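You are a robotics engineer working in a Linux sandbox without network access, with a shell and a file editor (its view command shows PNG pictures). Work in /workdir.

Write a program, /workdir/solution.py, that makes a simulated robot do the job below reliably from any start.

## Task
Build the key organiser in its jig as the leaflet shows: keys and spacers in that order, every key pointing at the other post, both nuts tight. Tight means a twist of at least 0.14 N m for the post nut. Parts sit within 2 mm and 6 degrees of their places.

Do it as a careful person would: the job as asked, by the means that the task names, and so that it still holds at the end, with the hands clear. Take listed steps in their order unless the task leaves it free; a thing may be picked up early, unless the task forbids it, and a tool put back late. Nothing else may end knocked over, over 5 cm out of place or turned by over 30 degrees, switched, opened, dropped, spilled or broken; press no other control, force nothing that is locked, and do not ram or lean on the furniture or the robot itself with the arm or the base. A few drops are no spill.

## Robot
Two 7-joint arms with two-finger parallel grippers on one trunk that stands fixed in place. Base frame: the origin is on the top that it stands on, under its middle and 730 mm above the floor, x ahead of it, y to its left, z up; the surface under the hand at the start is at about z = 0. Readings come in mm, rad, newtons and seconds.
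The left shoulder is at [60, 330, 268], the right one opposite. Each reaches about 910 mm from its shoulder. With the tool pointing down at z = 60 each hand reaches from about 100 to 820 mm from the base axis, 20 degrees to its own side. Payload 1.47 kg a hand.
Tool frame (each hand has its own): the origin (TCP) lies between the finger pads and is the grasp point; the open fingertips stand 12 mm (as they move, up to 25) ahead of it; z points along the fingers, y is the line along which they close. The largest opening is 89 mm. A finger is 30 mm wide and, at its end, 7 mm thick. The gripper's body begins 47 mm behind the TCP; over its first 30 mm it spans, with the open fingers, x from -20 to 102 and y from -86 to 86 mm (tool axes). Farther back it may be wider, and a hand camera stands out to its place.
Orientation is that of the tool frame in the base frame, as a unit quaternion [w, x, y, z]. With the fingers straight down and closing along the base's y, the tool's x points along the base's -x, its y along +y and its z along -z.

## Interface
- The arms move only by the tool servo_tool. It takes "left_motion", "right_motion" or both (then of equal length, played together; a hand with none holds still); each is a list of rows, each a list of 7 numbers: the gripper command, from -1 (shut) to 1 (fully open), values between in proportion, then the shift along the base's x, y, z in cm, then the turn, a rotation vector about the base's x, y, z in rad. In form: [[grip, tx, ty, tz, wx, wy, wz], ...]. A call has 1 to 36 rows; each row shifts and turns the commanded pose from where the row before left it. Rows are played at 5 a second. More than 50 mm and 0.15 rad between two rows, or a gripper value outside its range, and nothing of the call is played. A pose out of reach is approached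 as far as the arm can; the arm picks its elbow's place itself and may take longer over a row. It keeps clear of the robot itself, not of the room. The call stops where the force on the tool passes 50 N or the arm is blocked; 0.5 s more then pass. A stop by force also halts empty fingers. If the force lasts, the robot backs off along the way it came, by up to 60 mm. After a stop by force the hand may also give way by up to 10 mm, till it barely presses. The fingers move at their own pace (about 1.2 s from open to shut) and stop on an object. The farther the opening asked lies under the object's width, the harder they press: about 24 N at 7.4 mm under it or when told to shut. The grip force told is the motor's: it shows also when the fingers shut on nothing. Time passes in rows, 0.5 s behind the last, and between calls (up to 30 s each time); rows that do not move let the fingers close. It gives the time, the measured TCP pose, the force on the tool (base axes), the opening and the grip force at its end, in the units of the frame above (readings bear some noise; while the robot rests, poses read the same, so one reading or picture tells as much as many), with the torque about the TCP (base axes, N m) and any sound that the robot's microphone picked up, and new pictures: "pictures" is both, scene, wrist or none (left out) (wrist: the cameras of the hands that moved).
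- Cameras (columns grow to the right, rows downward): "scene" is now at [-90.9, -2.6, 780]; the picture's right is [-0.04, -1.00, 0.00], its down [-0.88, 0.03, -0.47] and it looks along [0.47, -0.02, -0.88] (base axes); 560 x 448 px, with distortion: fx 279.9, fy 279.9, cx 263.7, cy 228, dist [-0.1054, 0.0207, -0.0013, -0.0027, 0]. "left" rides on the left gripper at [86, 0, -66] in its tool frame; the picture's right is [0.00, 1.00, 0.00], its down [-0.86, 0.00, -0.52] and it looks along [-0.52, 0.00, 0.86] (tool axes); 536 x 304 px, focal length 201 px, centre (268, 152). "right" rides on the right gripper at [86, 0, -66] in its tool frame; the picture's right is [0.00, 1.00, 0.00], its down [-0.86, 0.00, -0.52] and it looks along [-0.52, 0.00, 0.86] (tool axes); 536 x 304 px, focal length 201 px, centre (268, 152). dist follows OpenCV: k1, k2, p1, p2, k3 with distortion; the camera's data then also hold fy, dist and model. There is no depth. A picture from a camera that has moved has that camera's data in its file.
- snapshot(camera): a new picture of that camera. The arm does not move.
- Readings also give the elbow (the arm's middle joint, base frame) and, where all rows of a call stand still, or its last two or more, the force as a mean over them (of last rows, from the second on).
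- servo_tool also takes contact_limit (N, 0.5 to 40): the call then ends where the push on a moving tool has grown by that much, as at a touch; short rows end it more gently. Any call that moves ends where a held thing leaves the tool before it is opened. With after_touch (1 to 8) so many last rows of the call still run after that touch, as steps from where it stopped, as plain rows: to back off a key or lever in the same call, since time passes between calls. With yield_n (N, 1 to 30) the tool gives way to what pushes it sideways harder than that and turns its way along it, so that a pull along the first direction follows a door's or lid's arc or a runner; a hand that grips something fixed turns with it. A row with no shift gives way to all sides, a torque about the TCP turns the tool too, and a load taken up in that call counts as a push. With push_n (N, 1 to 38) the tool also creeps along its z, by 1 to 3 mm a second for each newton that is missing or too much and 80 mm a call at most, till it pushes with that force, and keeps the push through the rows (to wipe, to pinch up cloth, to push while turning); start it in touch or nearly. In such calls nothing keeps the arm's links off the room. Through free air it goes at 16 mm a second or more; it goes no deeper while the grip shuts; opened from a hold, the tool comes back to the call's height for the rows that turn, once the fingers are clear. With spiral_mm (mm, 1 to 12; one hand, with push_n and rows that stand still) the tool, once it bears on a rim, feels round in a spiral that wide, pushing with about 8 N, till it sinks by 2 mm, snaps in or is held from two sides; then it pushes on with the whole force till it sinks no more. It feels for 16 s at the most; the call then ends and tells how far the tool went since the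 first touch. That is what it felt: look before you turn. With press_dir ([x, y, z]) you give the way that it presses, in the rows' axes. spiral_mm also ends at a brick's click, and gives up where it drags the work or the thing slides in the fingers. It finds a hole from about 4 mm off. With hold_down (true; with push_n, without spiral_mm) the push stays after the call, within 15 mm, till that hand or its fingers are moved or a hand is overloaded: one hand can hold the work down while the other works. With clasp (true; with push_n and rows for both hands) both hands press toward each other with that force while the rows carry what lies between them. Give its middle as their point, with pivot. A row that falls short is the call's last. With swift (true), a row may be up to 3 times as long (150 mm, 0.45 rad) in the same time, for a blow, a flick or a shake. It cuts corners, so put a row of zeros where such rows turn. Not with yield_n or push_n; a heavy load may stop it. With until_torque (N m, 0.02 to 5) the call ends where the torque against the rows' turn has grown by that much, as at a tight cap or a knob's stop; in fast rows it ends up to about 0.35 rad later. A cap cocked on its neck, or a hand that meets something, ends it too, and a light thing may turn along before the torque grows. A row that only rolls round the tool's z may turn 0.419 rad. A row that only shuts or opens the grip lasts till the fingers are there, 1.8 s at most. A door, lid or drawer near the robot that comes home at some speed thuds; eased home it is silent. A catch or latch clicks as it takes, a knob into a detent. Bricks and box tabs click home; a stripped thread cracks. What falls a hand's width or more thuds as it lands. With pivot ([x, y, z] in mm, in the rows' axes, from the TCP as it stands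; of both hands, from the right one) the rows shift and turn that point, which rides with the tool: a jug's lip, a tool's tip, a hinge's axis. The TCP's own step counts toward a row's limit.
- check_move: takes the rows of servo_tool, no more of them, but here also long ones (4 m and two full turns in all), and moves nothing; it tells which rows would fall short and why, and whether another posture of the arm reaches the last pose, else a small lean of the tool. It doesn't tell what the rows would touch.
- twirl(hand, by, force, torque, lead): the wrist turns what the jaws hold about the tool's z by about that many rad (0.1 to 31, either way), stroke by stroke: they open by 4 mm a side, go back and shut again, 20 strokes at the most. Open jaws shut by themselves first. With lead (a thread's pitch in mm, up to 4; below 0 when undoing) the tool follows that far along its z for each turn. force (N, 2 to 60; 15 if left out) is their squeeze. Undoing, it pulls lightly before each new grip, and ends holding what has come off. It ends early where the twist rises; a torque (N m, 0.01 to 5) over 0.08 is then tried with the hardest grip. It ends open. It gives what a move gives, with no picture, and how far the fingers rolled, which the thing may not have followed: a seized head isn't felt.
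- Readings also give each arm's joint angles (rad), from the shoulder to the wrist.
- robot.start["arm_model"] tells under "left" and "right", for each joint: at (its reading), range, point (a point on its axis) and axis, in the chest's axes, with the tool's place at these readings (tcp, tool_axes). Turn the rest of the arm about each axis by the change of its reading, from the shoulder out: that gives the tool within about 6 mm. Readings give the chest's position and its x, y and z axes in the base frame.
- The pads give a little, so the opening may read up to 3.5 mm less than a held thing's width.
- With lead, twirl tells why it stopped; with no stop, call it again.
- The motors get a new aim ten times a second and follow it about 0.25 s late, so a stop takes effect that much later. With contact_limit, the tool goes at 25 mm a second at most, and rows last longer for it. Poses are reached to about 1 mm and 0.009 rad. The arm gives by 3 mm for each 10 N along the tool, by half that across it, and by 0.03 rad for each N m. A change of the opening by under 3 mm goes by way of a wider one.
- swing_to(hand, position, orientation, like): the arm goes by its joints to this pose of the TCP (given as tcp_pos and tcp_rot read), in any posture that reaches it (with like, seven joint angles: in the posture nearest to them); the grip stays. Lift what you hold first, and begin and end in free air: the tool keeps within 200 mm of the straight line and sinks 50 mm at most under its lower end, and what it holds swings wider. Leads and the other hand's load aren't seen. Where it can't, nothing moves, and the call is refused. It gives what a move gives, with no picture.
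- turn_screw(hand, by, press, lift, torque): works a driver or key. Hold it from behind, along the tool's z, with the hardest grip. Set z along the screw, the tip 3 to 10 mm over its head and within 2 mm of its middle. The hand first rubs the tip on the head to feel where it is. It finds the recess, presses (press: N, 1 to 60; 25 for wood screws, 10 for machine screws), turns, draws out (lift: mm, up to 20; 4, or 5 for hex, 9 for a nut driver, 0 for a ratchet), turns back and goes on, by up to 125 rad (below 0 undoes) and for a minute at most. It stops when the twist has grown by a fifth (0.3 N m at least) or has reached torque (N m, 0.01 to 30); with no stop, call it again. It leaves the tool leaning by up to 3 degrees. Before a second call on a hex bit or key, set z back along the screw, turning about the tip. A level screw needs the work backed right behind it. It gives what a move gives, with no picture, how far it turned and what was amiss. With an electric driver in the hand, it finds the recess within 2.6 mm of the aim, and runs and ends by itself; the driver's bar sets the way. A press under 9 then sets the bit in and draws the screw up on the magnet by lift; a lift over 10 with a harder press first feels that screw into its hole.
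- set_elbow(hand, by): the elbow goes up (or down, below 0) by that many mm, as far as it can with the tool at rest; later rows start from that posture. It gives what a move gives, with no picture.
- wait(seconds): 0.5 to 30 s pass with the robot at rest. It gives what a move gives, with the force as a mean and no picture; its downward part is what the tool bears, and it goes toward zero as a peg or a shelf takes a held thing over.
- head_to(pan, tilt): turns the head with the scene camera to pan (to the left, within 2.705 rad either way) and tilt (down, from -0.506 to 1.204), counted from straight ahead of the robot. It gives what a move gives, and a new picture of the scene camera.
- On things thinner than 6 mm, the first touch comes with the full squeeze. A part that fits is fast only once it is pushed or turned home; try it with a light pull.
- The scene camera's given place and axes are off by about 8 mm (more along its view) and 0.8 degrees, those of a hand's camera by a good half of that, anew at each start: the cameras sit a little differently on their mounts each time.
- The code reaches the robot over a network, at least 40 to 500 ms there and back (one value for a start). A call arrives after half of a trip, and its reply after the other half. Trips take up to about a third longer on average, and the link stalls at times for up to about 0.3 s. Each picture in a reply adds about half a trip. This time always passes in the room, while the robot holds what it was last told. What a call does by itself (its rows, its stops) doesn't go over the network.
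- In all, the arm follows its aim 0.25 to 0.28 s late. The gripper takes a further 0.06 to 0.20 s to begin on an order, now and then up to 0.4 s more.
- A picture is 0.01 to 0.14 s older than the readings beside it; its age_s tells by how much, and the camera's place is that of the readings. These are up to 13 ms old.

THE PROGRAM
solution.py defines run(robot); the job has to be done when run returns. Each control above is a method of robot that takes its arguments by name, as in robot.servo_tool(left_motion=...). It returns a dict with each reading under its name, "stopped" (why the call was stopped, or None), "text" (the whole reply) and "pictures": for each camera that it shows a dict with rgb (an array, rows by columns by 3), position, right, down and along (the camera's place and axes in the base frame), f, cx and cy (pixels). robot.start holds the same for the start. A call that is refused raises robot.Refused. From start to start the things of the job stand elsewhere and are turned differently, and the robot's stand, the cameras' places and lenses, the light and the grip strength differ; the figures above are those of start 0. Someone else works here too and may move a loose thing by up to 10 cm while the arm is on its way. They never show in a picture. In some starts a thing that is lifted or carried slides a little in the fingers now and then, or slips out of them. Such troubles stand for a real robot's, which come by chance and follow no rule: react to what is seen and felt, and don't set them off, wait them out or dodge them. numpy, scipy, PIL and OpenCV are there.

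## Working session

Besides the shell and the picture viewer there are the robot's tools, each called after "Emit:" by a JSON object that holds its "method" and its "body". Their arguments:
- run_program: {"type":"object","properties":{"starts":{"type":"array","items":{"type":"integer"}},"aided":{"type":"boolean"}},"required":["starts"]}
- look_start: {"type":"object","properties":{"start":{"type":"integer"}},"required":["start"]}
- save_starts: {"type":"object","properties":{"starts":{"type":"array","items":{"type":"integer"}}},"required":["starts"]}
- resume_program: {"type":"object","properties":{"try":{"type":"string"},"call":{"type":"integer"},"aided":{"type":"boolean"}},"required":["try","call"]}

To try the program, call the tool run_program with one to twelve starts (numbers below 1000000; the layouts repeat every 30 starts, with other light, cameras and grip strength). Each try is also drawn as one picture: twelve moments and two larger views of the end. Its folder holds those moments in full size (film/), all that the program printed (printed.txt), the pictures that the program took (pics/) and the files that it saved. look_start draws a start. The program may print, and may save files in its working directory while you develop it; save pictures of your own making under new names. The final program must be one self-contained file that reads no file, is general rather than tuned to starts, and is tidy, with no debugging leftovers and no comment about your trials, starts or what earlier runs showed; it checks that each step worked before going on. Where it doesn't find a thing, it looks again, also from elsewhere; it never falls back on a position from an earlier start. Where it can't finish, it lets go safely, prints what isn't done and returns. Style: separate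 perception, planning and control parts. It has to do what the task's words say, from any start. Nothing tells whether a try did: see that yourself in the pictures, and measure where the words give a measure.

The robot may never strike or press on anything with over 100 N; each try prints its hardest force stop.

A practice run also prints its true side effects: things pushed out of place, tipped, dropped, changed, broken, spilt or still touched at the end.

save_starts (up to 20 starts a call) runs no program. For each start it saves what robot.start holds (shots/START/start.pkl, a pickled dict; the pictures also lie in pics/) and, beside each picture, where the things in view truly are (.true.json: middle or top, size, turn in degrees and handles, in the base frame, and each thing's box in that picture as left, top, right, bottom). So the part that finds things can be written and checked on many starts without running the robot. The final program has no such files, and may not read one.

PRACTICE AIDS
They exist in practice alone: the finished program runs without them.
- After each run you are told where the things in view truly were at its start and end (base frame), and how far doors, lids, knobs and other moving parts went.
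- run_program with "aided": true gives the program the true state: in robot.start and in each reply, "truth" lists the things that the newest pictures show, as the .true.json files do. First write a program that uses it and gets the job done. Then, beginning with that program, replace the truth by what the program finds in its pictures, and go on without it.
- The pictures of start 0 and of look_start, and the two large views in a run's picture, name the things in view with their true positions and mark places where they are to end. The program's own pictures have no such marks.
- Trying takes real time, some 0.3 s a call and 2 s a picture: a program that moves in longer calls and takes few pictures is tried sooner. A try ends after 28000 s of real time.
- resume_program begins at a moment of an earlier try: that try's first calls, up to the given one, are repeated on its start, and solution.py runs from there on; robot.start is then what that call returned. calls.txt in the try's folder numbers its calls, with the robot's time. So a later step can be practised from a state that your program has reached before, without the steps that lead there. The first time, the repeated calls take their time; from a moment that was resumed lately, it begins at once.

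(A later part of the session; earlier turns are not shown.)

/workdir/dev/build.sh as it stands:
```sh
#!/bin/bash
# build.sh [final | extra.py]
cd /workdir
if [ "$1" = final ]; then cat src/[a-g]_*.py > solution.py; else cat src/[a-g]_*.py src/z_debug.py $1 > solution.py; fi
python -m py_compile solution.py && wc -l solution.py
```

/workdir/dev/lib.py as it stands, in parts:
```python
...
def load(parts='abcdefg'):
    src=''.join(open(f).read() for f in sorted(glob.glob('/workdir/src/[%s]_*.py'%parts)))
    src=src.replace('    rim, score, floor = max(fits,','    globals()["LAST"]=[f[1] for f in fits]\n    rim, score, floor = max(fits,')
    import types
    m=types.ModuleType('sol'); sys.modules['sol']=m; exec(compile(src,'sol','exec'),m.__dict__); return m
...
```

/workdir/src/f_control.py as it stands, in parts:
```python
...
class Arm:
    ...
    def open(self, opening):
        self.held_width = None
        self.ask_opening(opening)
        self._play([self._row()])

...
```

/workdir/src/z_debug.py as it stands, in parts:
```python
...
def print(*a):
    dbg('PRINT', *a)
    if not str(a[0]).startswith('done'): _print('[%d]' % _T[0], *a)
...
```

```bash
cd /workdir && cat src/b_views.py src/c_outlines.py
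```

```text
# ======================================================================================
# Perception: pictures, the mat and the cameras' mounts
# ======================================================================================

CAMERA_IN_TOOL = vec(86, 0, -66)
MAT_TINT = vec(0.835, 1.15, 1.04)


def finger_reach(opening):
    """How far the fingertips stand ahead of the TCP."""
    return float(np.interp(opening, (0, 8, 25, 33, 40, 60, 89), (24.4, 25.2, 25.2, 24.8, 24.3, 21.2, 12.3)))


def remap(image, pixels, interpolation=cv2.INTER_LINEAR):
    """The image's values at pixels given in an array of any shape."""
    flat = pixels.reshape(-1, 2).astype(np.float32)
    padded = np.concatenate([flat, np.zeros((-len(flat) % 1024, 2), np.float32)]).reshape(-1, 1024, 2)
    if not len(padded):
        return np.zeros(pixels.shape[:-1] + image.shape[2:], image.dtype)
    values = cv2.remap(image, padded, None, interpolation, borderMode=cv2.BORDER_CONSTANT)
    return values.reshape(-1, *image.shape[2:])[:len(flat)].reshape(pixels.shape[:-1] + image.shape[2:])


class Mount:
    """How a camera truly sits, against the place that it reports: in its own frame, and in height."""

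    def __init__(self):
        self.pose, self.lift = Pose(), 0.0


class View:
    """One picture, with the geometry to look up points of the room in it."""

    def __init__(self, picture, mount=None, tool=None, opening=None):
        self.rgb = picture["rgb"].astype(np.float32)
        left, _, right = np.linalg.svd(np.stack([picture[axis] for axis in ("right", "down", "along")], axis=1))
        self.reported = Pose(picture["position"], left @ right)
        self.focal = vec(picture["f"], picture.get("fy", picture["f"]))
        self.middle = vec(picture["cx"], picture["cy"]) - 0.5
        self.distortion = picture.get("dist")
        self.mount = mount or Mount()
        self.tool, self.opening = tool, opening
        self.smooth = cv2.GaussianBlur(self.rgb, (0, 0), 0.8)
        red, green, blue = np.moveaxis(self.smooth, -1, 0)
        self.green = ((green > 1.15 * red) & (green > 0.95 * blue) & (green > 18)).astype(np.float32)
        self.clear = self._clear_of_fingers()
        on_mat = self.green * self.clear > 0
        self.mat_colour = np.median(self.rgb[on_mat], axis=0) if on_mat.sum() > 500 else vec(65, 92, 80)

    @property
    def pose(self):
        return (self.reported @ self.mount.pose).shifted(self.mount.lift * UP)

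    @cached_property
    def tones(self):
        """The picture with the mat's own hue damped, so that shadows on it count for little."""
        hue = unit(self.mat_colour)
        return (self.rgb - 0.7 * (self.rgb @ hue)[..., None] * hue).astype(np.float32)

    def hsv(self, colours):
        """Hue, saturation and value of colours, with the light's own cast and strength taken from the mat."""
        balanced = (colours * MAT_TINT / self.mat_colour).astype(np.float32)
        return np.moveaxis(cv2.cvtColor(balanced.reshape(-1, 1, 3), cv2.COLOR_RGB2HSV).reshape(colours.shape), -1, 0)

    @cached_property
    def stuffs(self):
        """Masks of what looks like brass, leather and bare grey. Brass may glare till it is white."""
        hue, saturation, value = self.hsv(self.smooth)
        masks = {"brass": (hue > 35) & (hue < 80) & (saturation > 0.25) | (value > 2.05) & (hue > 35),
                 "leather": (hue > 14) & (hue < 29) & (saturation > 0.45), "grey": saturation < 0.16}
        return {name: mask * self.clear for name, mask in masks.items()}

    def shows(self, stuff, points):
        return remap(self.stuffs[stuff], self.project(points))

    @cached_property
    def slopes(self):
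        """The squares and the product of the tones' slopes along the rows and the columns."""
        down, right = np.gradient(cv2.GaussianBlur(self.tones, (0, 0), 0.9), axis=(0, 1))
        return np.stack([(a * b).sum(axis=2) for a, b in ((right, right), (right, down), (down, down))], axis=2)

    def project(self, points):
        local = self.pose.local(points)
        flat = local[..., :2] / np.maximum(local[..., 2:], 1.0)
        if self.distortion is not None:
            square = np.minimum(np.sum(flat * flat, axis=-1, keepdims=True), 3.0)
            flat = flat * (1 + self.distortion[0] * square + self.distortion[1] * square ** 2)
        return np.where(local[..., 2:] > 1, np.clip(flat, -10, 10) * self.focal + self.middle, -1000.0)

    def on_plane(self, pixels, z):
        pose = self.pose
        rays = np.concatenate([(pixels - self.middle) / self.focal, np.ones_like(pixels[..., :1])], -1) @ pose.axes.T
        return pose.origin + rays * ((z - pose.origin[2]) / rays[..., 2:])

    def sees(self, pixels):
        return remap(self.clear, pixels) > 0.99

    def colour_at(self, points):
        """The middling colour at those of the points that are in sight."""
        pixels = self.project(points)
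        seen = self.sees(pixels)
        return np.median(remap(self.smooth, pixels[seen]), axis=0) if seen.mean() > 0.4 else None

    def _clear_of_fingers(self):
        clear = np.zeros(self.rgb.shape[:2], np.float32)
        clear[3:-3, 3:-3] = 1
        if self.tool is not None:
            inner, tip = self.opening / 2 - 2, finger_reach(self.opening)
            for side in (-1, 1):
                corners = [(x, side * y, tip + z) for x in (-17, 17)
                           for y, z in ((inner, 3), (inner + 14, 3), (inner, -70), (inner + 44, -70))]
                hull = cv2.convexHull(self.project(self.tool.place(corners)).round().astype(np.int32))
                cv2.fillConvexPoly(clear, hull, 0)
        return clear


def find_mat(views, yaws):
    """The pose of the rectangle that best covers what the views show green."""
    cell = 2.0
    xs, ys = np.arange(-100, 800, cell), np.arange(-750, 750, cell)
    best = (-np.inf, None)
    for yaw in yaws:
        points = plane_points(xs, ys, MAT_HEIGHT) @ turn("z", yaw).T
        votes = np.zeros(points.shape[:2], np.float32)
        for view in views:
            pixels = view.project(points)
            near = length(points - view.pose.origin) < 2.2 * (view.pose.origin[2] - MAT_HEIGHT)
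            votes += (1.5 * remap(view.green, pixels) - 0.5) * view.sees(pixels) * near
        cover = cv2.blur(votes, tuple(int(size) | 1 for size in 2 * MAT_HALF[::-1] / cell))
        place = np.unravel_index(cover.argmax(), cover.shape)
        best = max(best, (cover[place], Pose.level(points[place], yaw)), key=lambda entry: entry[0])
    return best[1] if best[0] > 0.15 else None


class Calibration:
    """Finds a hand camera's mount from the mat's grid, seen with the hand turned in several ways."""

    LINES = (np.arange(-5, 6), np.arange(-13, 14))

    def __init__(self, views, mat, depth):
        """The fit starts from a camera that sits so much farther along its view than it reports."""
        self.views, self.mount, self.guess = views, views[0].mount, mat
        self.numbers = np.zeros(10 + sum(map(len, self.LINES)))
        self.numbers[2] = depth
        self.sightings = []
        self._take(self.numbers)
        for view in views:
            self.sightings.append(self._sight_lines(view, 12.0, 3.5))
            self._solve()
            self.sightings[-1] = self._sight_lines(view, 0.0, 2.0)
            self._solve()
        self.sightings = [self._sight_lines(view, 0.0, 1.5) for view in views]
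        self._solve()
        self.support = int(np.sum(np.abs(self._misses(self.numbers)) < 0.3))

    def apply(self):
        """Sets the mount and returns the mat's pose, or None if the fit isn't sound."""
        self._take(self.numbers)
        outline = find_mat(self.views, [self.mat.yaw])
        lift = MAT_HEIGHT - self.mat.origin[2]
        if outline is None or self.support < 450 or length(self.numbers[:3]) > 25 or abs(lift) > 2.5:
            return None
        self.mount.lift = lift
        return self.mat.shifted(lift * UP) @ Pose(GRID_PITCH * np.round(self.mat.local(outline.origin) / GRID_PITCH))

    def _sight_lines(self, view, common_reach, own_reach):
        """Where the pieces of grid line show: their pixels, the lines' numbers, and pixels per mm."""
        step, margin = 0.25, 3.0
        across = np.arange(-(common_reach + own_reach + margin), common_reach + own_reach + margin + 0.01, step)
        brightness = np.log(view.rgb.mean(axis=2) + 5)
        found = []
        for axis in (0, 1):
            line, piece = np.meshgrid(self.LINES[axis], self.LINES[1 - axis][:-1] + 0.5, indexing="ij")
            index = (line - line.min() + axis * len(self.LINES[0])).ravel()
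            normal, along = self.mat.axes[:, axis], self.mat.axes[:, 1 - axis]
            middles = (self.mat.origin + np.outer(GRID_PITCH * line.ravel() + self.numbers[10 + index], normal)
                       + np.outer(GRID_PITCH * piece.ravel(), along))
            pixels = view.project(middles)
            scale = np.abs(np.sum((view.project(middles + normal) - pixels)
                                  * perpendicular(view.project(middles + along) - pixels), axis=1))
            keep = view.sees(pixels) & (scale > 0.65)
            middles, index, scale = middles[keep], index[keep], scale[keep]
            pixels = view.project(middles[:, None, None] + across[:, None, None] * normal
                                  + np.linspace(-8, 8, 9)[:, None] * along)
            on_mat = remap(view.green * view.clear, pixels).min(axis=2) > 0.99
            on_mat = ndimage.minimum_filter1d(on_mat, int(2 * margin / step), axis=1)
            profile = remap(brightness, pixels, cv2.INTER_CUBIC).mean(axis=2)
            fine, coarse = (ndimage.gaussian_filter1d(profile, width / step, axis=1) for width in (0.6, 1.5))
            ridge = (fine - coarse) * on_mat
            together = np.clip(ridge, -0.02, 0.02).sum(axis=0) - 1e3 * (np.abs(across) > common_reach + 0.01)
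            near = np.abs(across - across[together.argmax()]) <= own_reach
            place, strength = peaks(ridge[:, near])
            good = (strength > 0.004) & on_mat[:, near].all(axis=1)
            shift = across[near][0] + step * place
            found.append((view.project(middles + shift[:, None] * normal)[good], index[good], scale[good]))
        return [np.concatenate(parts) for parts in zip(*found)]

    def _take(self, numbers):
        """The numbers are the mount's shift and turn, the mat's shift and turn, and each line's own offset."""
        self.mount.pose = Pose(numbers[:3], Rotation.from_rotvec(numbers[3:6], degrees=True).as_matrix())
        self.mount.lift = 0.0
        self.mat = Pose.level(self.guess.origin + numbers[6:9], self.guess.yaw + numbers[9])

    def _misses(self, numbers):
        self._take(numbers)
        places = GRID_PITCH * np.concatenate(self.LINES) + numbers[10:]
        misses = []
        for view, (pixels, index, scale) in zip(self.views, self.sightings):
            local = self.mat.local(view.on_plane(pixels, self.mat.origin[2]))
            misses.append((np.where(index < len(self.LINES[0]), local[:, 0], local[:, 1]) - places[index]) * scale)
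        return np.concatenate(misses)

    def _solve(self):
        spread = np.r_[[5] * 3, [0.7] * 3, 30, 30, 2, 3, [0.3] * (len(self.numbers) - 10)]
        self.numbers = least_squares(lambda numbers: np.r_[self._misses(numbers), 0.3 * numbers / spread],
                                     self.numbers, loss="soft_l1", f_scale=0.3, max_nfev=25).x
        self._take(self.numbers)


def calibrate_views(views, rough_mat):
    """Gives the views of one hand camera a newly fitted mount, and returns the mat's pose or None."""
    mount = Mount()
    for view in views:
        view.mount = mount
    return max((Calibration(views, rough_mat, depth) for depth in (0, -9, 9)), key=lambda fit: fit.support).apply()


def perpendicular(directions):
    return unit(np.stack([-directions[..., 1], directions[..., 0]], axis=-1))


def peaks(curves):
    """Each row's highest point, between the samples, and its height; a peak at an end counts for nothing."""
    rows, top = np.arange(len(curves)), curves.argmax(axis=1)
    inner = np.clip(top, 1, curves.shape[1] - 2)
    before, at, after = (curves[rows, inner + offset] for offset in (-1, 0, 1))
    place = inner + np.clip(0.5 * (before - after) / np.minimum(before - 2 * at + after, -1e-9), -1, 1)
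    return place, np.where(top == inner, at, 0.0)


# ======================================================================================
# Perception: fitting a known outline to the edges in pictures
# ======================================================================================

def visible_edges(shape, pose, eye):
    """Points on the edges of a shape that an eye can see, and the edges' directions there."""
    eye = pose.local(eye)
    points, directions = [], []
    for prism in shape:
        tall = prism.high - prism.low > 5
        facing = (np.sum((eye - prism.points) * prism.normals, axis=1) > 0) & (not prism.hollow)
        for z, face_shows in ((prism.high, eye[2] > prism.high), (prism.low, eye[2] <= prism.low)):
            shown = facing | face_shows if tall else facing ^ face_shows
            points.append(prism.points[shown] + z * UP)
            directions.append(np.cross(UP, prism.normals[shown]))
        if prism.grooved:
            front = prism.points[angle_between(eye - prism.points, prism.normals) < 55]
            points += [front + z * UP for z in np.linspace(prism.low + 1.5, prism.high - 1.5, 4)]
            directions.append(np.tile(UP, (4 * len(front), 1)))
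        middle = prism.points.mean(axis=0)
        sight = at_height(eye - middle, 0)
        if tall and length(sight) > 2 * prism.radius + 0.2 * abs(eye[2]):
            opening = np.degrees(np.arccos(prism.radius / length(sight)))
            heights = np.outer(np.linspace(prism.low + 1, prism.high - 1, 6), UP)
            for side in (-1, 1):
                points.append(middle + prism.radius * toward(heading(sight) + side * opening) + heights)
                directions.append(np.tile(UP, (len(heights), 1)))
    return pose.place(np.concatenate(points)), np.concatenate(directions) @ pose.axes.T


def edge_scores(view, shape, pose, shifts):
    """For each shift of the pose: how well the picture's edges follow the shape's, and how much is in sight."""
    points, directions = visible_edges(shape, pose, view.pose.origin)
    u, v = perpendicular(view.project(points + directions) - view.project(points)).T
    pixels = view.project(points + shifts[:, None])
    xx, xy, yy = np.moveaxis(remap(view.slopes, pixels), -1, 0)
    across = np.sqrt(np.maximum(xx * u * u + 2 * xy * u * v + yy * v * v, 0))
    along = np.sqrt(np.maximum(xx * v * v - 2 * xy * u * v + yy * u * u, 0))
    seen = view.sees(pixels)
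    return ((across - along) / (across + along + 2.0) * seen).mean(axis=1), seen.mean(axis=1)


def search_outline(views, shape, poses, shifts):
    """The best of the poses, each tried at every shift, and its score from 0 to 1."""
    best = (-np.inf, None)
    for pose in poses:
        total, seen = np.sum([edge_scores(view, shape, pose, shifts) for view in views], axis=0)
        scores = total / np.maximum(seen, 0.6 * len(views))
        if scores.max() > best[0]:
            best = (scores.max(), pose.shifted(shifts[scores.argmax()]))
    return best[1], best[0]


def shifts_within(reach, step, heights=(0.0,)):
    offsets = np.arange(-reach, reach + step / 2, step)
    return np.concatenate([plane_points(offsets, offsets, z).reshape(-1, 3) for z in heights])


def refine_outline(views, shape, pose, spread, axes=np.eye(3)):
    """Draws the pose onto the edges near it. Spread tells how far it may shift along and turn about the axes."""
    spread = np.array(spread, float)
    free = spread > 0
    start, numbers = pose, np.zeros(free.sum())

    def moved(values):
        twist = np.zeros(6)
        twist[free] = values
        return Pose(start.origin + axes @ twist[:3],
                    Rotation.from_rotvec(axes @ twist[3:], degrees=True).as_matrix() @ start.axes)

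    for reach in (2.5, 1.5, 1.25):
        matches = [match_edges(view, shape, pose, reach) for view in views]

        def misses(values):
            trial = moved(values)
            return np.concatenate([weight * np.sum((view.project(trial.place(local)) - pixels) * normals, axis=1)
                                   for view, (local, pixels, normals, weight) in zip(views, matches)]
                                  + [0.5 * values / spread[free]])

        numbers = least_squares(misses, numbers, loss="soft_l1", f_scale=0.4, max_nfev=15).x
        pose = moved(numbers)
    return pose, search_outline(views, shape, [pose], np.zeros((1, 3)))[1]


def match_edges(view, shape, pose, reach):
    """For points on the shape's edges: the pixel of the nearest true edge, its normal, and a weight."""
    points, directions = visible_edges(shape, pose, view.pose.origin)
    pixels = view.project(points)
    normals = perpendicular(view.project(points + directions) - pixels)
    step = 0.25
    across = np.arange(-reach - 2, reach + 2.01, step)
    band = (pixels[:, None, None] + across[:, None, None] * normals[:, None, None]
            + np.arange(-1.0, 2.0)[:, None] * perpendicular(normals)[:, None, None])
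    profile = remap(view.tones, band, cv2.INTER_CUBIC).mean(axis=2)
    near = np.abs(across) <= reach
    slope = length(np.gradient(ndimage.gaussian_filter1d(profile, 0.5 / step, axis=1), step, axis=1))
    place, strength = peaks(slope[:, near])
    weight = strength / (strength + 3.0) * view.sees(band[:, near, 1]).all(axis=1)
    return pose.local(points), pixels + (step * place - reach)[:, None] * normals, normals, weight
```

```bash
cd /workdir && cat src/d_parts.py
```

```text
# ======================================================================================
# Perception: the jig and the parts
# ======================================================================================

HUES = {"red": 0, "leather": 23, "yellow": 48, "green": 144, "mat": 161, "blue": 224}
CELL = 1.5


def name_colours(view, colours, dark=1.1):
    """The names of colours in a view; a grey one is black if its value is below dark."""
    hue, saturation, value = view.hsv(colours)
    nearest = np.abs(wrap(np.subtract.outer(hue, list(HUES.values())))).argmin(axis=-1)
    return np.where(saturation < 0.16, np.where(value < dark, "black", "white"), np.array(list(HUES))[nearest])


def colour_name(view, pose, dark=1.1):
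    """The colour of the disc at this pose, if it is in sight."""
    colour = view.colour_at(pose.place(7 * RING))
    return None if colour is None else str(name_colours(view, colour, dark))


def blade_heading(view, middle):
    """The way that a brass blade points from a key's head, and how surely."""
    headings = np.arange(0, 360, 3)
    blade = plane_points(np.arange(15, 38, 2.0), (-1.5, 0, 1.5)).reshape(-1, 3)
    beside = plane_points(np.arange(20, 38, 2.0), (-8, 8)).reshape(-1, 3)
    shares = [view.shows("brass", np.array([Pose.level(middle, yaw).place(points) for yaw in headings])).mean(axis=1)
              for points in (blade, beside)]
    scores = ndimage.gaussian_filter1d(shares[0] - 0.7 * shares[1], 1.5, mode="wrap")
    return float(headings[scores.argmax()]), scores.max()


def local_peaks(scores, least, radius):
    return zip(*np.nonzero((scores == ndimage.maximum_filter(scores, 2 * radius + 1)) & (scores > least)))


def table_points(view, room):
    """A grid of places for parts under a camera that looks down, and which of them it has in sight."""
    eye = view.pose.origin
    reach = 1.15 * (eye[2] - MAT_HEIGHT)
    points = plane_points(*(np.arange(middle - reach, middle + reach, CELL) for middle in eye[:2]))
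    points[..., 2] = room.floor(points) + 9
    near = length((points - eye)[..., :2]) < reach
    return points, near & view.sees(view.project(points)) & room.in_sight(points, eye)


def patches(points, mask, least_area):
    """The points of each connected piece of a mask that has at least this area."""
    labels, count = ndimage.label(mask)
    pieces = (points[labels == label] for label in range(1, count + 1))
    return [piece for piece in pieces if len(piece) * CELL ** 2 >= least_area]


def find_parts(view, room):
    """The loose parts in a view from above, roughly placed."""
    points, open_view = table_points(view, room)

    def roundness(radius):
        scores, middle = np.zeros(open_view.shape), view.on_plane(view.middle, MAT_HEIGHT)
        total, seen = edge_scores(view, [Prism.round(0, radius, 0, 0)], Pose(middle), points[open_view] - middle)
        scores[open_view] = total / np.maximum(seen, 0.8)
        return scores

    parts = find_covers(view, room, points, open_view)
    discs, small_discs = roundness(12.2), ndimage.maximum_filter(roundness(9.85), 5)
    for place in local_peaks(discs, 0.25, 6):
        pose = Pose(points[place])
        yaw, sureness = blade_heading(view, pose.origin)
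        colour = colour_name(view, pose, dark=0.85 if sureness > 0.45 else 1.1)
        if colour in dict(LEAFLET) and sureness > 0.45:
            parts.append(Part(KEY, colour, Pose.level(pose.origin, yaw), discs[place]))
        elif colour == "black" and discs[place] > small_discs[place] and is_plain(view, pose):
            parts.append(Part(SPACER, colour, pose, discs[place]))

    grey = ndimage.uniform_filter(view.shows("grey", points), 7) > 0.6
    too_big = ndimage.maximum_filter(discs, 13) > ndimage.maximum_filter(small_discs, 9) + 0.2
    nuts = (small_discs + np.minimum(gleam(view, points), 0.6)) * (open_view & grey & ~too_big)
    for place in local_peaks(ndimage.gaussian_filter(nuts, 1.5), 0.22, 8):
        if all(length((part.spine - points[place])[:, :2]).min() > 17 for part in parts):
            parts.append(Part(NUT, "steel", Pose(points[place]), nuts[place]))
    return [part for part in parts if not room.is_fixture(part.pose.origin, view.pose.origin)]


def find_strays(view, room, kind, colour):
    """Patches of a part's colour. They give it away where it leans so that its outline doesn't show."""
    points, open_view = table_points(view, room)
    eye = view.pose.origin
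    if kind is COVER:
        mask, least_area = view.shows("leather", points) > 0.5, 450
    else:
        mask, least_area = name_colours(view, remap(view.smooth, view.project(points))) == colour, 70
    mask &= open_view & room.on_mat(points, -15) & ~room.behind_stack(points, eye)
    poses = [Pose(patch.mean(axis=0)) for patch in patches(points, ndimage.binary_opening(mask), least_area)]
    return [Part(kind, colour, pose, 0.2 * unit(eye - pose.origin)[2] ** 4) for pose in poses]


def is_plain(view, pose):
    """Whether the disc is evenly dark, as a spacer is and a nut that mirrors its surroundings is not."""
    lightness = np.log(remap(view.smooth, view.project(pose.place(np.r_[6 * RING, 8.5 * RING]))).mean(axis=1) + 1)
    return np.percentile(lightness, 90) - np.percentile(lightness, 10) < 0.45


def gleam(view, points):
    """How much each point stands out as a bright spot; lines and edges don't."""
    pixels = view.project(points)
    seen = view.sees(pixels)
    lightness = np.log(remap(view.rgb.min(axis=2), pixels) + 10)
    lightness = lightness[tuple(ndimage.distance_transform_edt(~seen, return_distances=False, return_indices=True))]
    width = 3.5 / CELL
    rows, columns = np.gradient(ndimage.gaussian_filter(lightness, width))
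    (a, b), c = np.gradient(rows), np.gradient(columns, axis=1)
    weaker_bend = -(a + c) / 2 - np.hypot((a - c) / 2, b)
    return 4 * width ** 2 * np.maximum(weaker_bend, 0) * ndimage.binary_erosion(seen, iterations=3)


def find_covers(view, room, points, open_view):
    leather = (view.shows("leather", points) > 0.5) & open_view & ~room.on_jig(points, 6)
    leather = ndimage.binary_opening(ndimage.binary_closing(leather, iterations=2), iterations=3)
    covers = []
    for patch in patches(points, leather, 1125):
        poses = [Pose.level(patch.mean(axis=0), long_way(patch) + change) for change in (-4, 0, 4)]
        pose, score = search_outline([view], COVER.shape, poses, shifts_within(15, 1.5))
        if score > 0.2:
            covers.append(Part(COVER, "leather", pose, score))
    return covers


def long_way(patch):
    """The heading along which a patch of points is longest."""
    return heading(np.linalg.eigh(np.cov(patch[:, :2].T))[1][:, 1])


def find_jig(views, mat):
    """The jig's frame, from views of the empty back. Its x points away from the ring."""
    top = mat.origin[2] + BACK_HEIGHT + POST_LENGTH
    points = mat.place(plane_points(np.arange(-60, 60, CELL), np.arange(-140, 140, CELL), BACK_HEIGHT))
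    off_mat = np.median([np.where(view.sees(view.project(points)), 1 - remap(view.green, view.project(points)), 0)
                         for view in views], axis=0) > 0.5
    block = max(patches(points, off_mat, 1000), key=len, default=None)
    if block is None:
        return None
    poses = [Pose.level(at_height(block.mean(axis=0), top), long_way(block) + change) for change in (-4, -2, 0, 2, 4)]
    jig, _ = search_outline(views, BACK_SHAPE + POSTS_SHAPE, poses, shifts_within(36, 1.5))
    jig, score = refine_outline(views, BACK_SHAPE + POSTS_SHAPE, jig, (3, 3, 0, 0, 0, 3))
    jig, _ = refine_outline(views, POSTS_SHAPE, jig, (1, 1, 0, 0, 0, 1))
    ring_side = jig.local(block.mean(axis=0))[0]
    return Pose.level(jig.origin, jig.yaw + 180 * (ring_side > 0)) if score > 0.2 else None


def along_sight(view, point, heights):
    """Shifts of a point that change its height but not where the view shows it."""
    ray = point - view.pose.origin
    return np.outer(heights, ray / ray[2])


def measure_flat(views, part):
    """The exact pose of a key, a spacer or the cover, from a view from above and others."""
    kind, above = part.kind, views[0]
    turns = (-4, -2, 0, 2, 4) if kind.period else (0,)
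    poses = [Pose.level(part.pose.origin, part.pose.yaw + change) for change in turns]
    if kind is KEY:
        poses += [pose @ Pose(axes=turn("x", 180)) for pose in poses]
    pose, _ = search_outline([above], kind.shape, poses, shifts_within(4, 0.5))
    pose, _ = search_outline(views, kind.shape, [pose], along_sight(above, pose.origin, np.arange(-26, 27, 0.5)))
    pose, _ = refine_outline(views, kind.shape, pose, (3, 3, 3, 0, 0, 4 * bool(kind.period)))
    score = min(search_outline([view], kind.shape, [pose], np.zeros((1, 3)))[1] for view in views)
    return Part(kind, part.colour, pose, score)


def measure_nut(views, part, room):
    """The exact pose of a nut, with its z from the hole toward the cap. It is fitted by its knurled rim."""
    knurled = [replace(NUT_RIM[0], grooved=True)]
    fits = []
    for floor in np.unique(room.floor(part.pose.origin + shifts_within(12, 1.0)).round(1)):
        standing = [Pose(at_height(part.pose.origin, floor + NUT.height / 2 + way * NUT_RIM_OFFSET)) for way in (-1, 1)]
        lying = [Pose(at_height(part.pose.origin, floor + NUT.width / 2), turn("z", yaw) @ turn("y", 90))
                 for yaw in range(0, 180, 10)]
        for poses, spread in ((standing, (3, 3, 0, 0, 0, 0)), (lying, (3, 3, 0, 0, 0, 5))):
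            rim, _ = search_outline(views, knurled, poses, shifts_within(12, 1.0))
            rim, _ = refine_outline(views, NUT_RIM, rim, spread)
            fits.append((rim, search_outline(views, knurled, [rim], np.zeros((1, 3)))[1], floor))
    rim, score, floor = max(fits, key=lambda fit: fit[1])
    flipped = rim @ Pose(axes=turn("x", 180))
    above, below = (hole_darkness(views, trial, room) for trial in (rim, flipped))
    turned_over = (0.2 if above is None else above) > (0.2 if below is None else below)
    pose = (flipped if turned_over else rim) @ Pose(NUT_RIM_OFFSET * UP)
    if abs(pose.axes[2, 2]) > 0.7:
        pose = Pose(at_height(pose.origin, floor + NUT.height / 2), pose.axes)
    return Part(NUT, part.colour, pose, score, above is None and below is None)


def hole_darkness(views, pose, room):
    """How much darker the middle of the rim's upper face is than all around it; None where no view shows it."""
    values = []
    height = NUT_RIM[0].high
    face = shifts_within(1.0, 0.5, (height,))[:, None]
    for view in views:
        sight = unit(view.pose.origin - pose.origin)
        ray = pose.place(height * UP) + np.outer(np.arange(1, 40), sight) - 3 * UP
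        middle, around = (view.project(pose.place(face + radius * RING)) for radius in (0.8, 5.0))
        if (angle_between(sight, pose.axes[:, 2]) < 68 and view.sees(around).all()
                and np.all(ray[:, 2] > room.floor(ray))):
            middle, around = (np.log(remap(view.rgb.mean(axis=2), pixels) + 8) for pixels in (middle, around))
            values.append((np.percentile(around, 20, axis=1) - middle.mean(axis=1)).max())
    return np.mean(sorted(values)[-2:]) if values else None


def measure_held(view, kind, expected):
    """The pose of a held part in the tool's frame, taking its depth between the fingers as expected."""
    tool, shape = view.tool, kind.shape
    turns = np.arange(-6, 7, 2) if kind.period else (0,)
    poses = [tool @ Pose(expected.origin, turn("z", change) @ expected.axes) for change in turns]
    pose, _ = search_outline([view], shape, poses, np.outer(np.arange(-8, 8.1, 0.4), tool.axes[:, 0]))
    pose, score = refine_outline([view], shape, pose, (3, 0.3, 0, 0, 0, 4 * bool(kind.period)), tool.axes)
    return tool.inverse() @ pose, score


def measure_on_post(view, kind, seat):
    """How high a part sits over its seat, and how well its outline shows there."""
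    shape = KEY_HEAD if kind is KEY else kind.shape
    pose, score = search_outline([view], shape, [seat], shifts_within(0.5, 0.5, np.arange(-1.5, 9, 0.5)))
    return pose.origin[2] - seat.origin[2], score


def measure_key_turn(view, seat):
    """How far the topmost key is turned about its post from its seat, seen across its straight back."""
    changes = np.arange(-40, 40.1, 0.5)
    inside, outside = (plane_points(np.arange(17, 37, 1.5), ys, 1.0).reshape(-1, 3) for ys in ((2.5, 3.5), (5.5, 6.5)))
    scores = []
    for change in changes:
        pivot = seat.place((KEY.hole, 0, 0))
        pose = Pose(pivot, turn("z", change) @ seat.axes) @ Pose((-KEY.hole, 0, 0))
        brass = [view.shows("brass", pose.place(points)).mean() for points in (inside, outside)]
        scores.append(edge_scores(view, KEY_SPINE, pose, np.zeros((1, 3)))[0][0] + 0.5 * (brass[0] - brass[1]))
    scores = ndimage.gaussian_filter1d(scores, 1.5)
    return changes[scores.argmax()], scores.max()
```

```bash
cd /workdir && ls shots/0 shots/0/pics && python - <<'E'
import json,glob
from PIL import Image
import numpy as np
tiles=[]
for s in range(30):
    f=glob.glob(f'shots/{s}/pics/*scene.png')[0]
    t=json.load(open(f.replace('.png','.true.json')))
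    th=t if isinstance(t,list) else t.get('things',t)
    l=[x for x in th if 'leaflet' in x['name']][0]
    b=l.get('box')
    im=Image.open(f).crop([b[0]-2,b[1]-2,b[2]+2,b[3]+2]).resize((300,240),Image.LANCZOS)
    tiles.append(np.array(im.convert('RGB')))
sheet=np.concatenate([np.concatenate(tiles[i*6:(i+1)*6],1) for i in range(5)],0)
Image.fromarray(sheet).save('/tmp/leaf.png'); print(l)
E
ls /tmp/*leaf* dev/ | head -60
```

```text
shots/0:
pics
start.pkl

shots/0/pics:
000_left.json
000_left.png
000_left.true.json
000_right.json
000_right.png
000_right.true.json
000_scene.json
000_scene.png
000_scene.true.json
{'name': 'key organiser leaflet', 'centre': [582.0, -21.0, 133.0], 'size': [420.0, 193.0, 265.0], 'yaw': -91.0, 'tilt': 0, 'foot_top_z': [0.0, 265.0], 'box': [126, 66, 292, 189]}
/tmp/leaf.png

dev/:
ba.py
base.py
build.sh
cache.py
d1.py
e1.py
e2.py
e3.py
e4.py
e5.py
e5lib.py
e6.py
e7.py
lib.py
lint.py
mont.py
p6.pkl
p6b.pkl
t1.py
t2.py
t3.py
t4.py
t5.py
t_cal.py
t_find.py
t_grasp.py
t_held.py
t_nut.py
t_post.py
t_rec.py
t_stray.py
t_turn.py
vis.py
x_cover.py
x_probe.py
x_reach.py
x_short.py
x_torque.py
x_trouble.py
```

View /tmp/leaf.png

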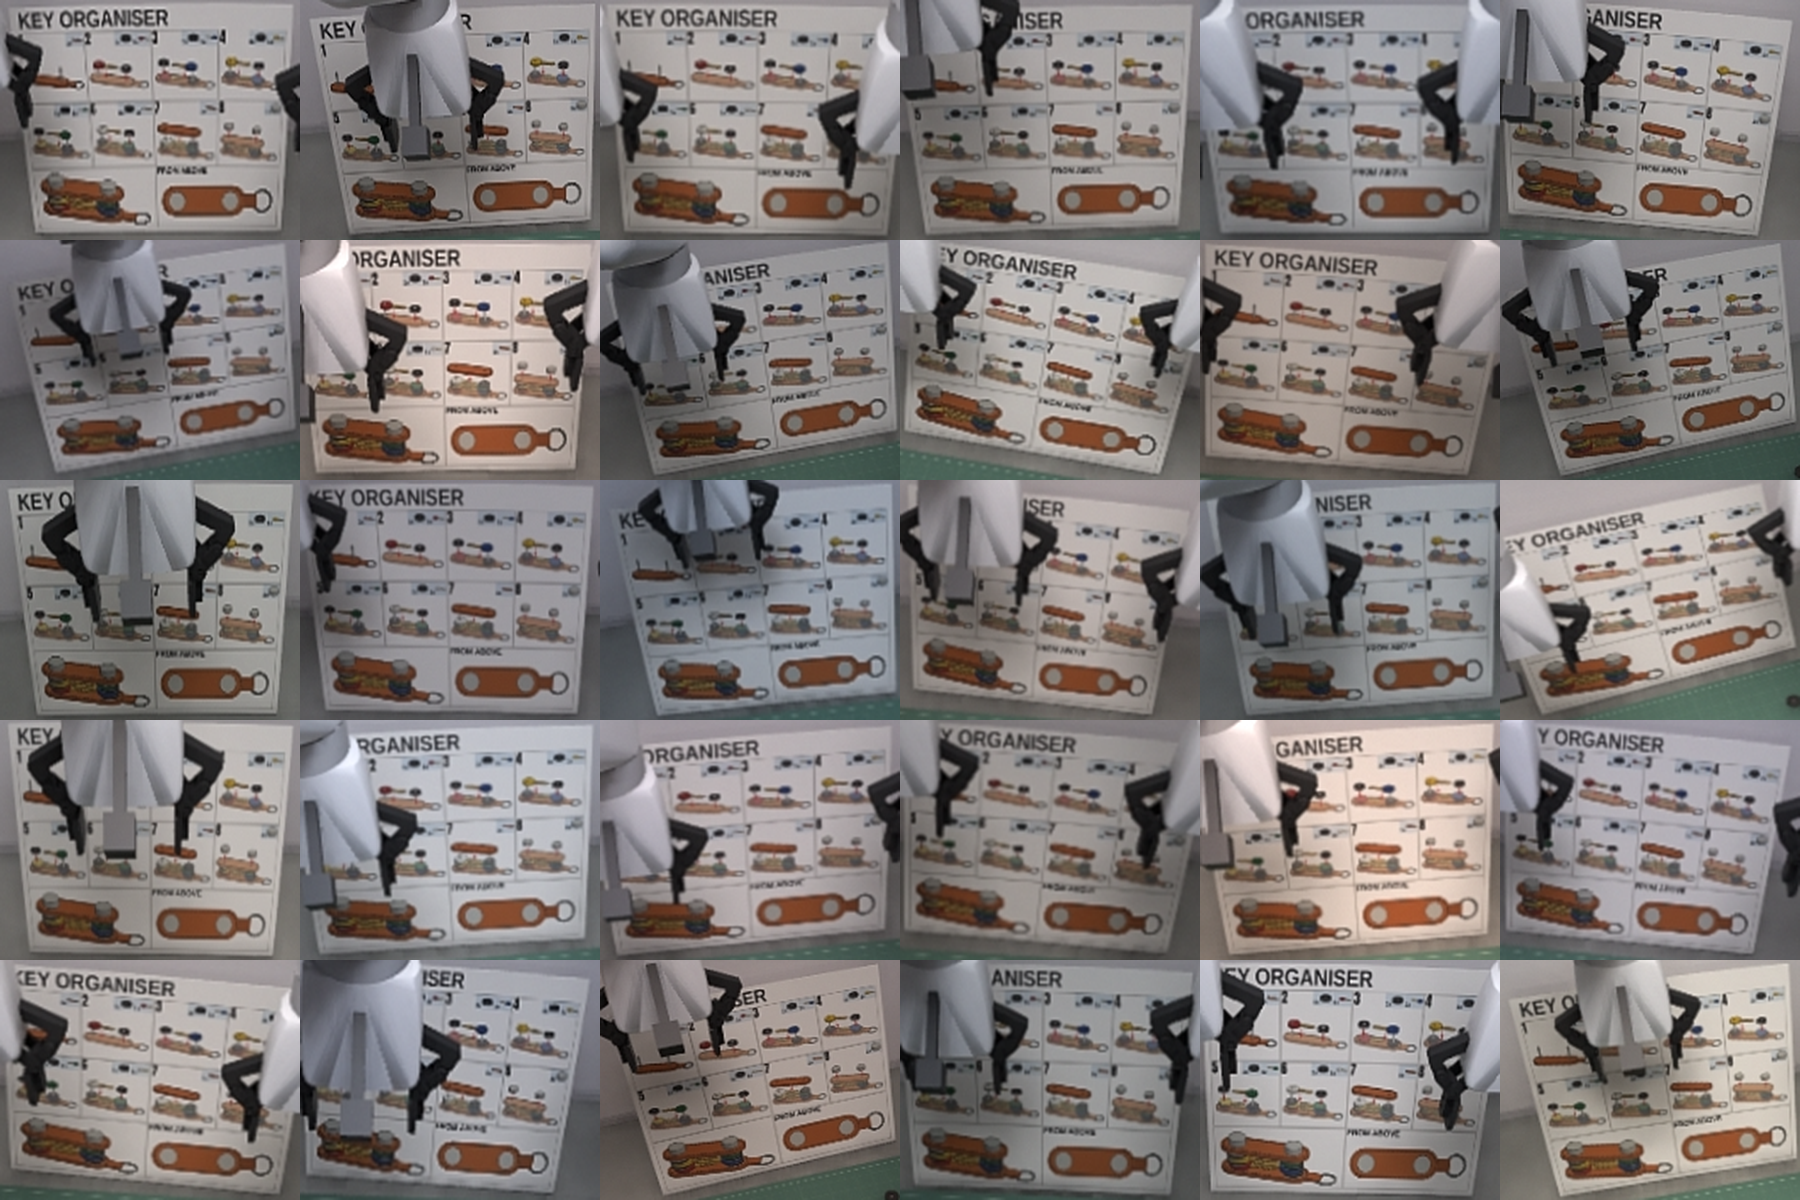

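```bash
cd /workdir && dev/build.sh final && python dev/lint.py && cp solution.py /tmp/final_v1.py && md5sum solution.py
```

```text
1930 solution.py
long lines []
7af926c8e8cd098fa5cda1a0acb89cb4  solution.py
```

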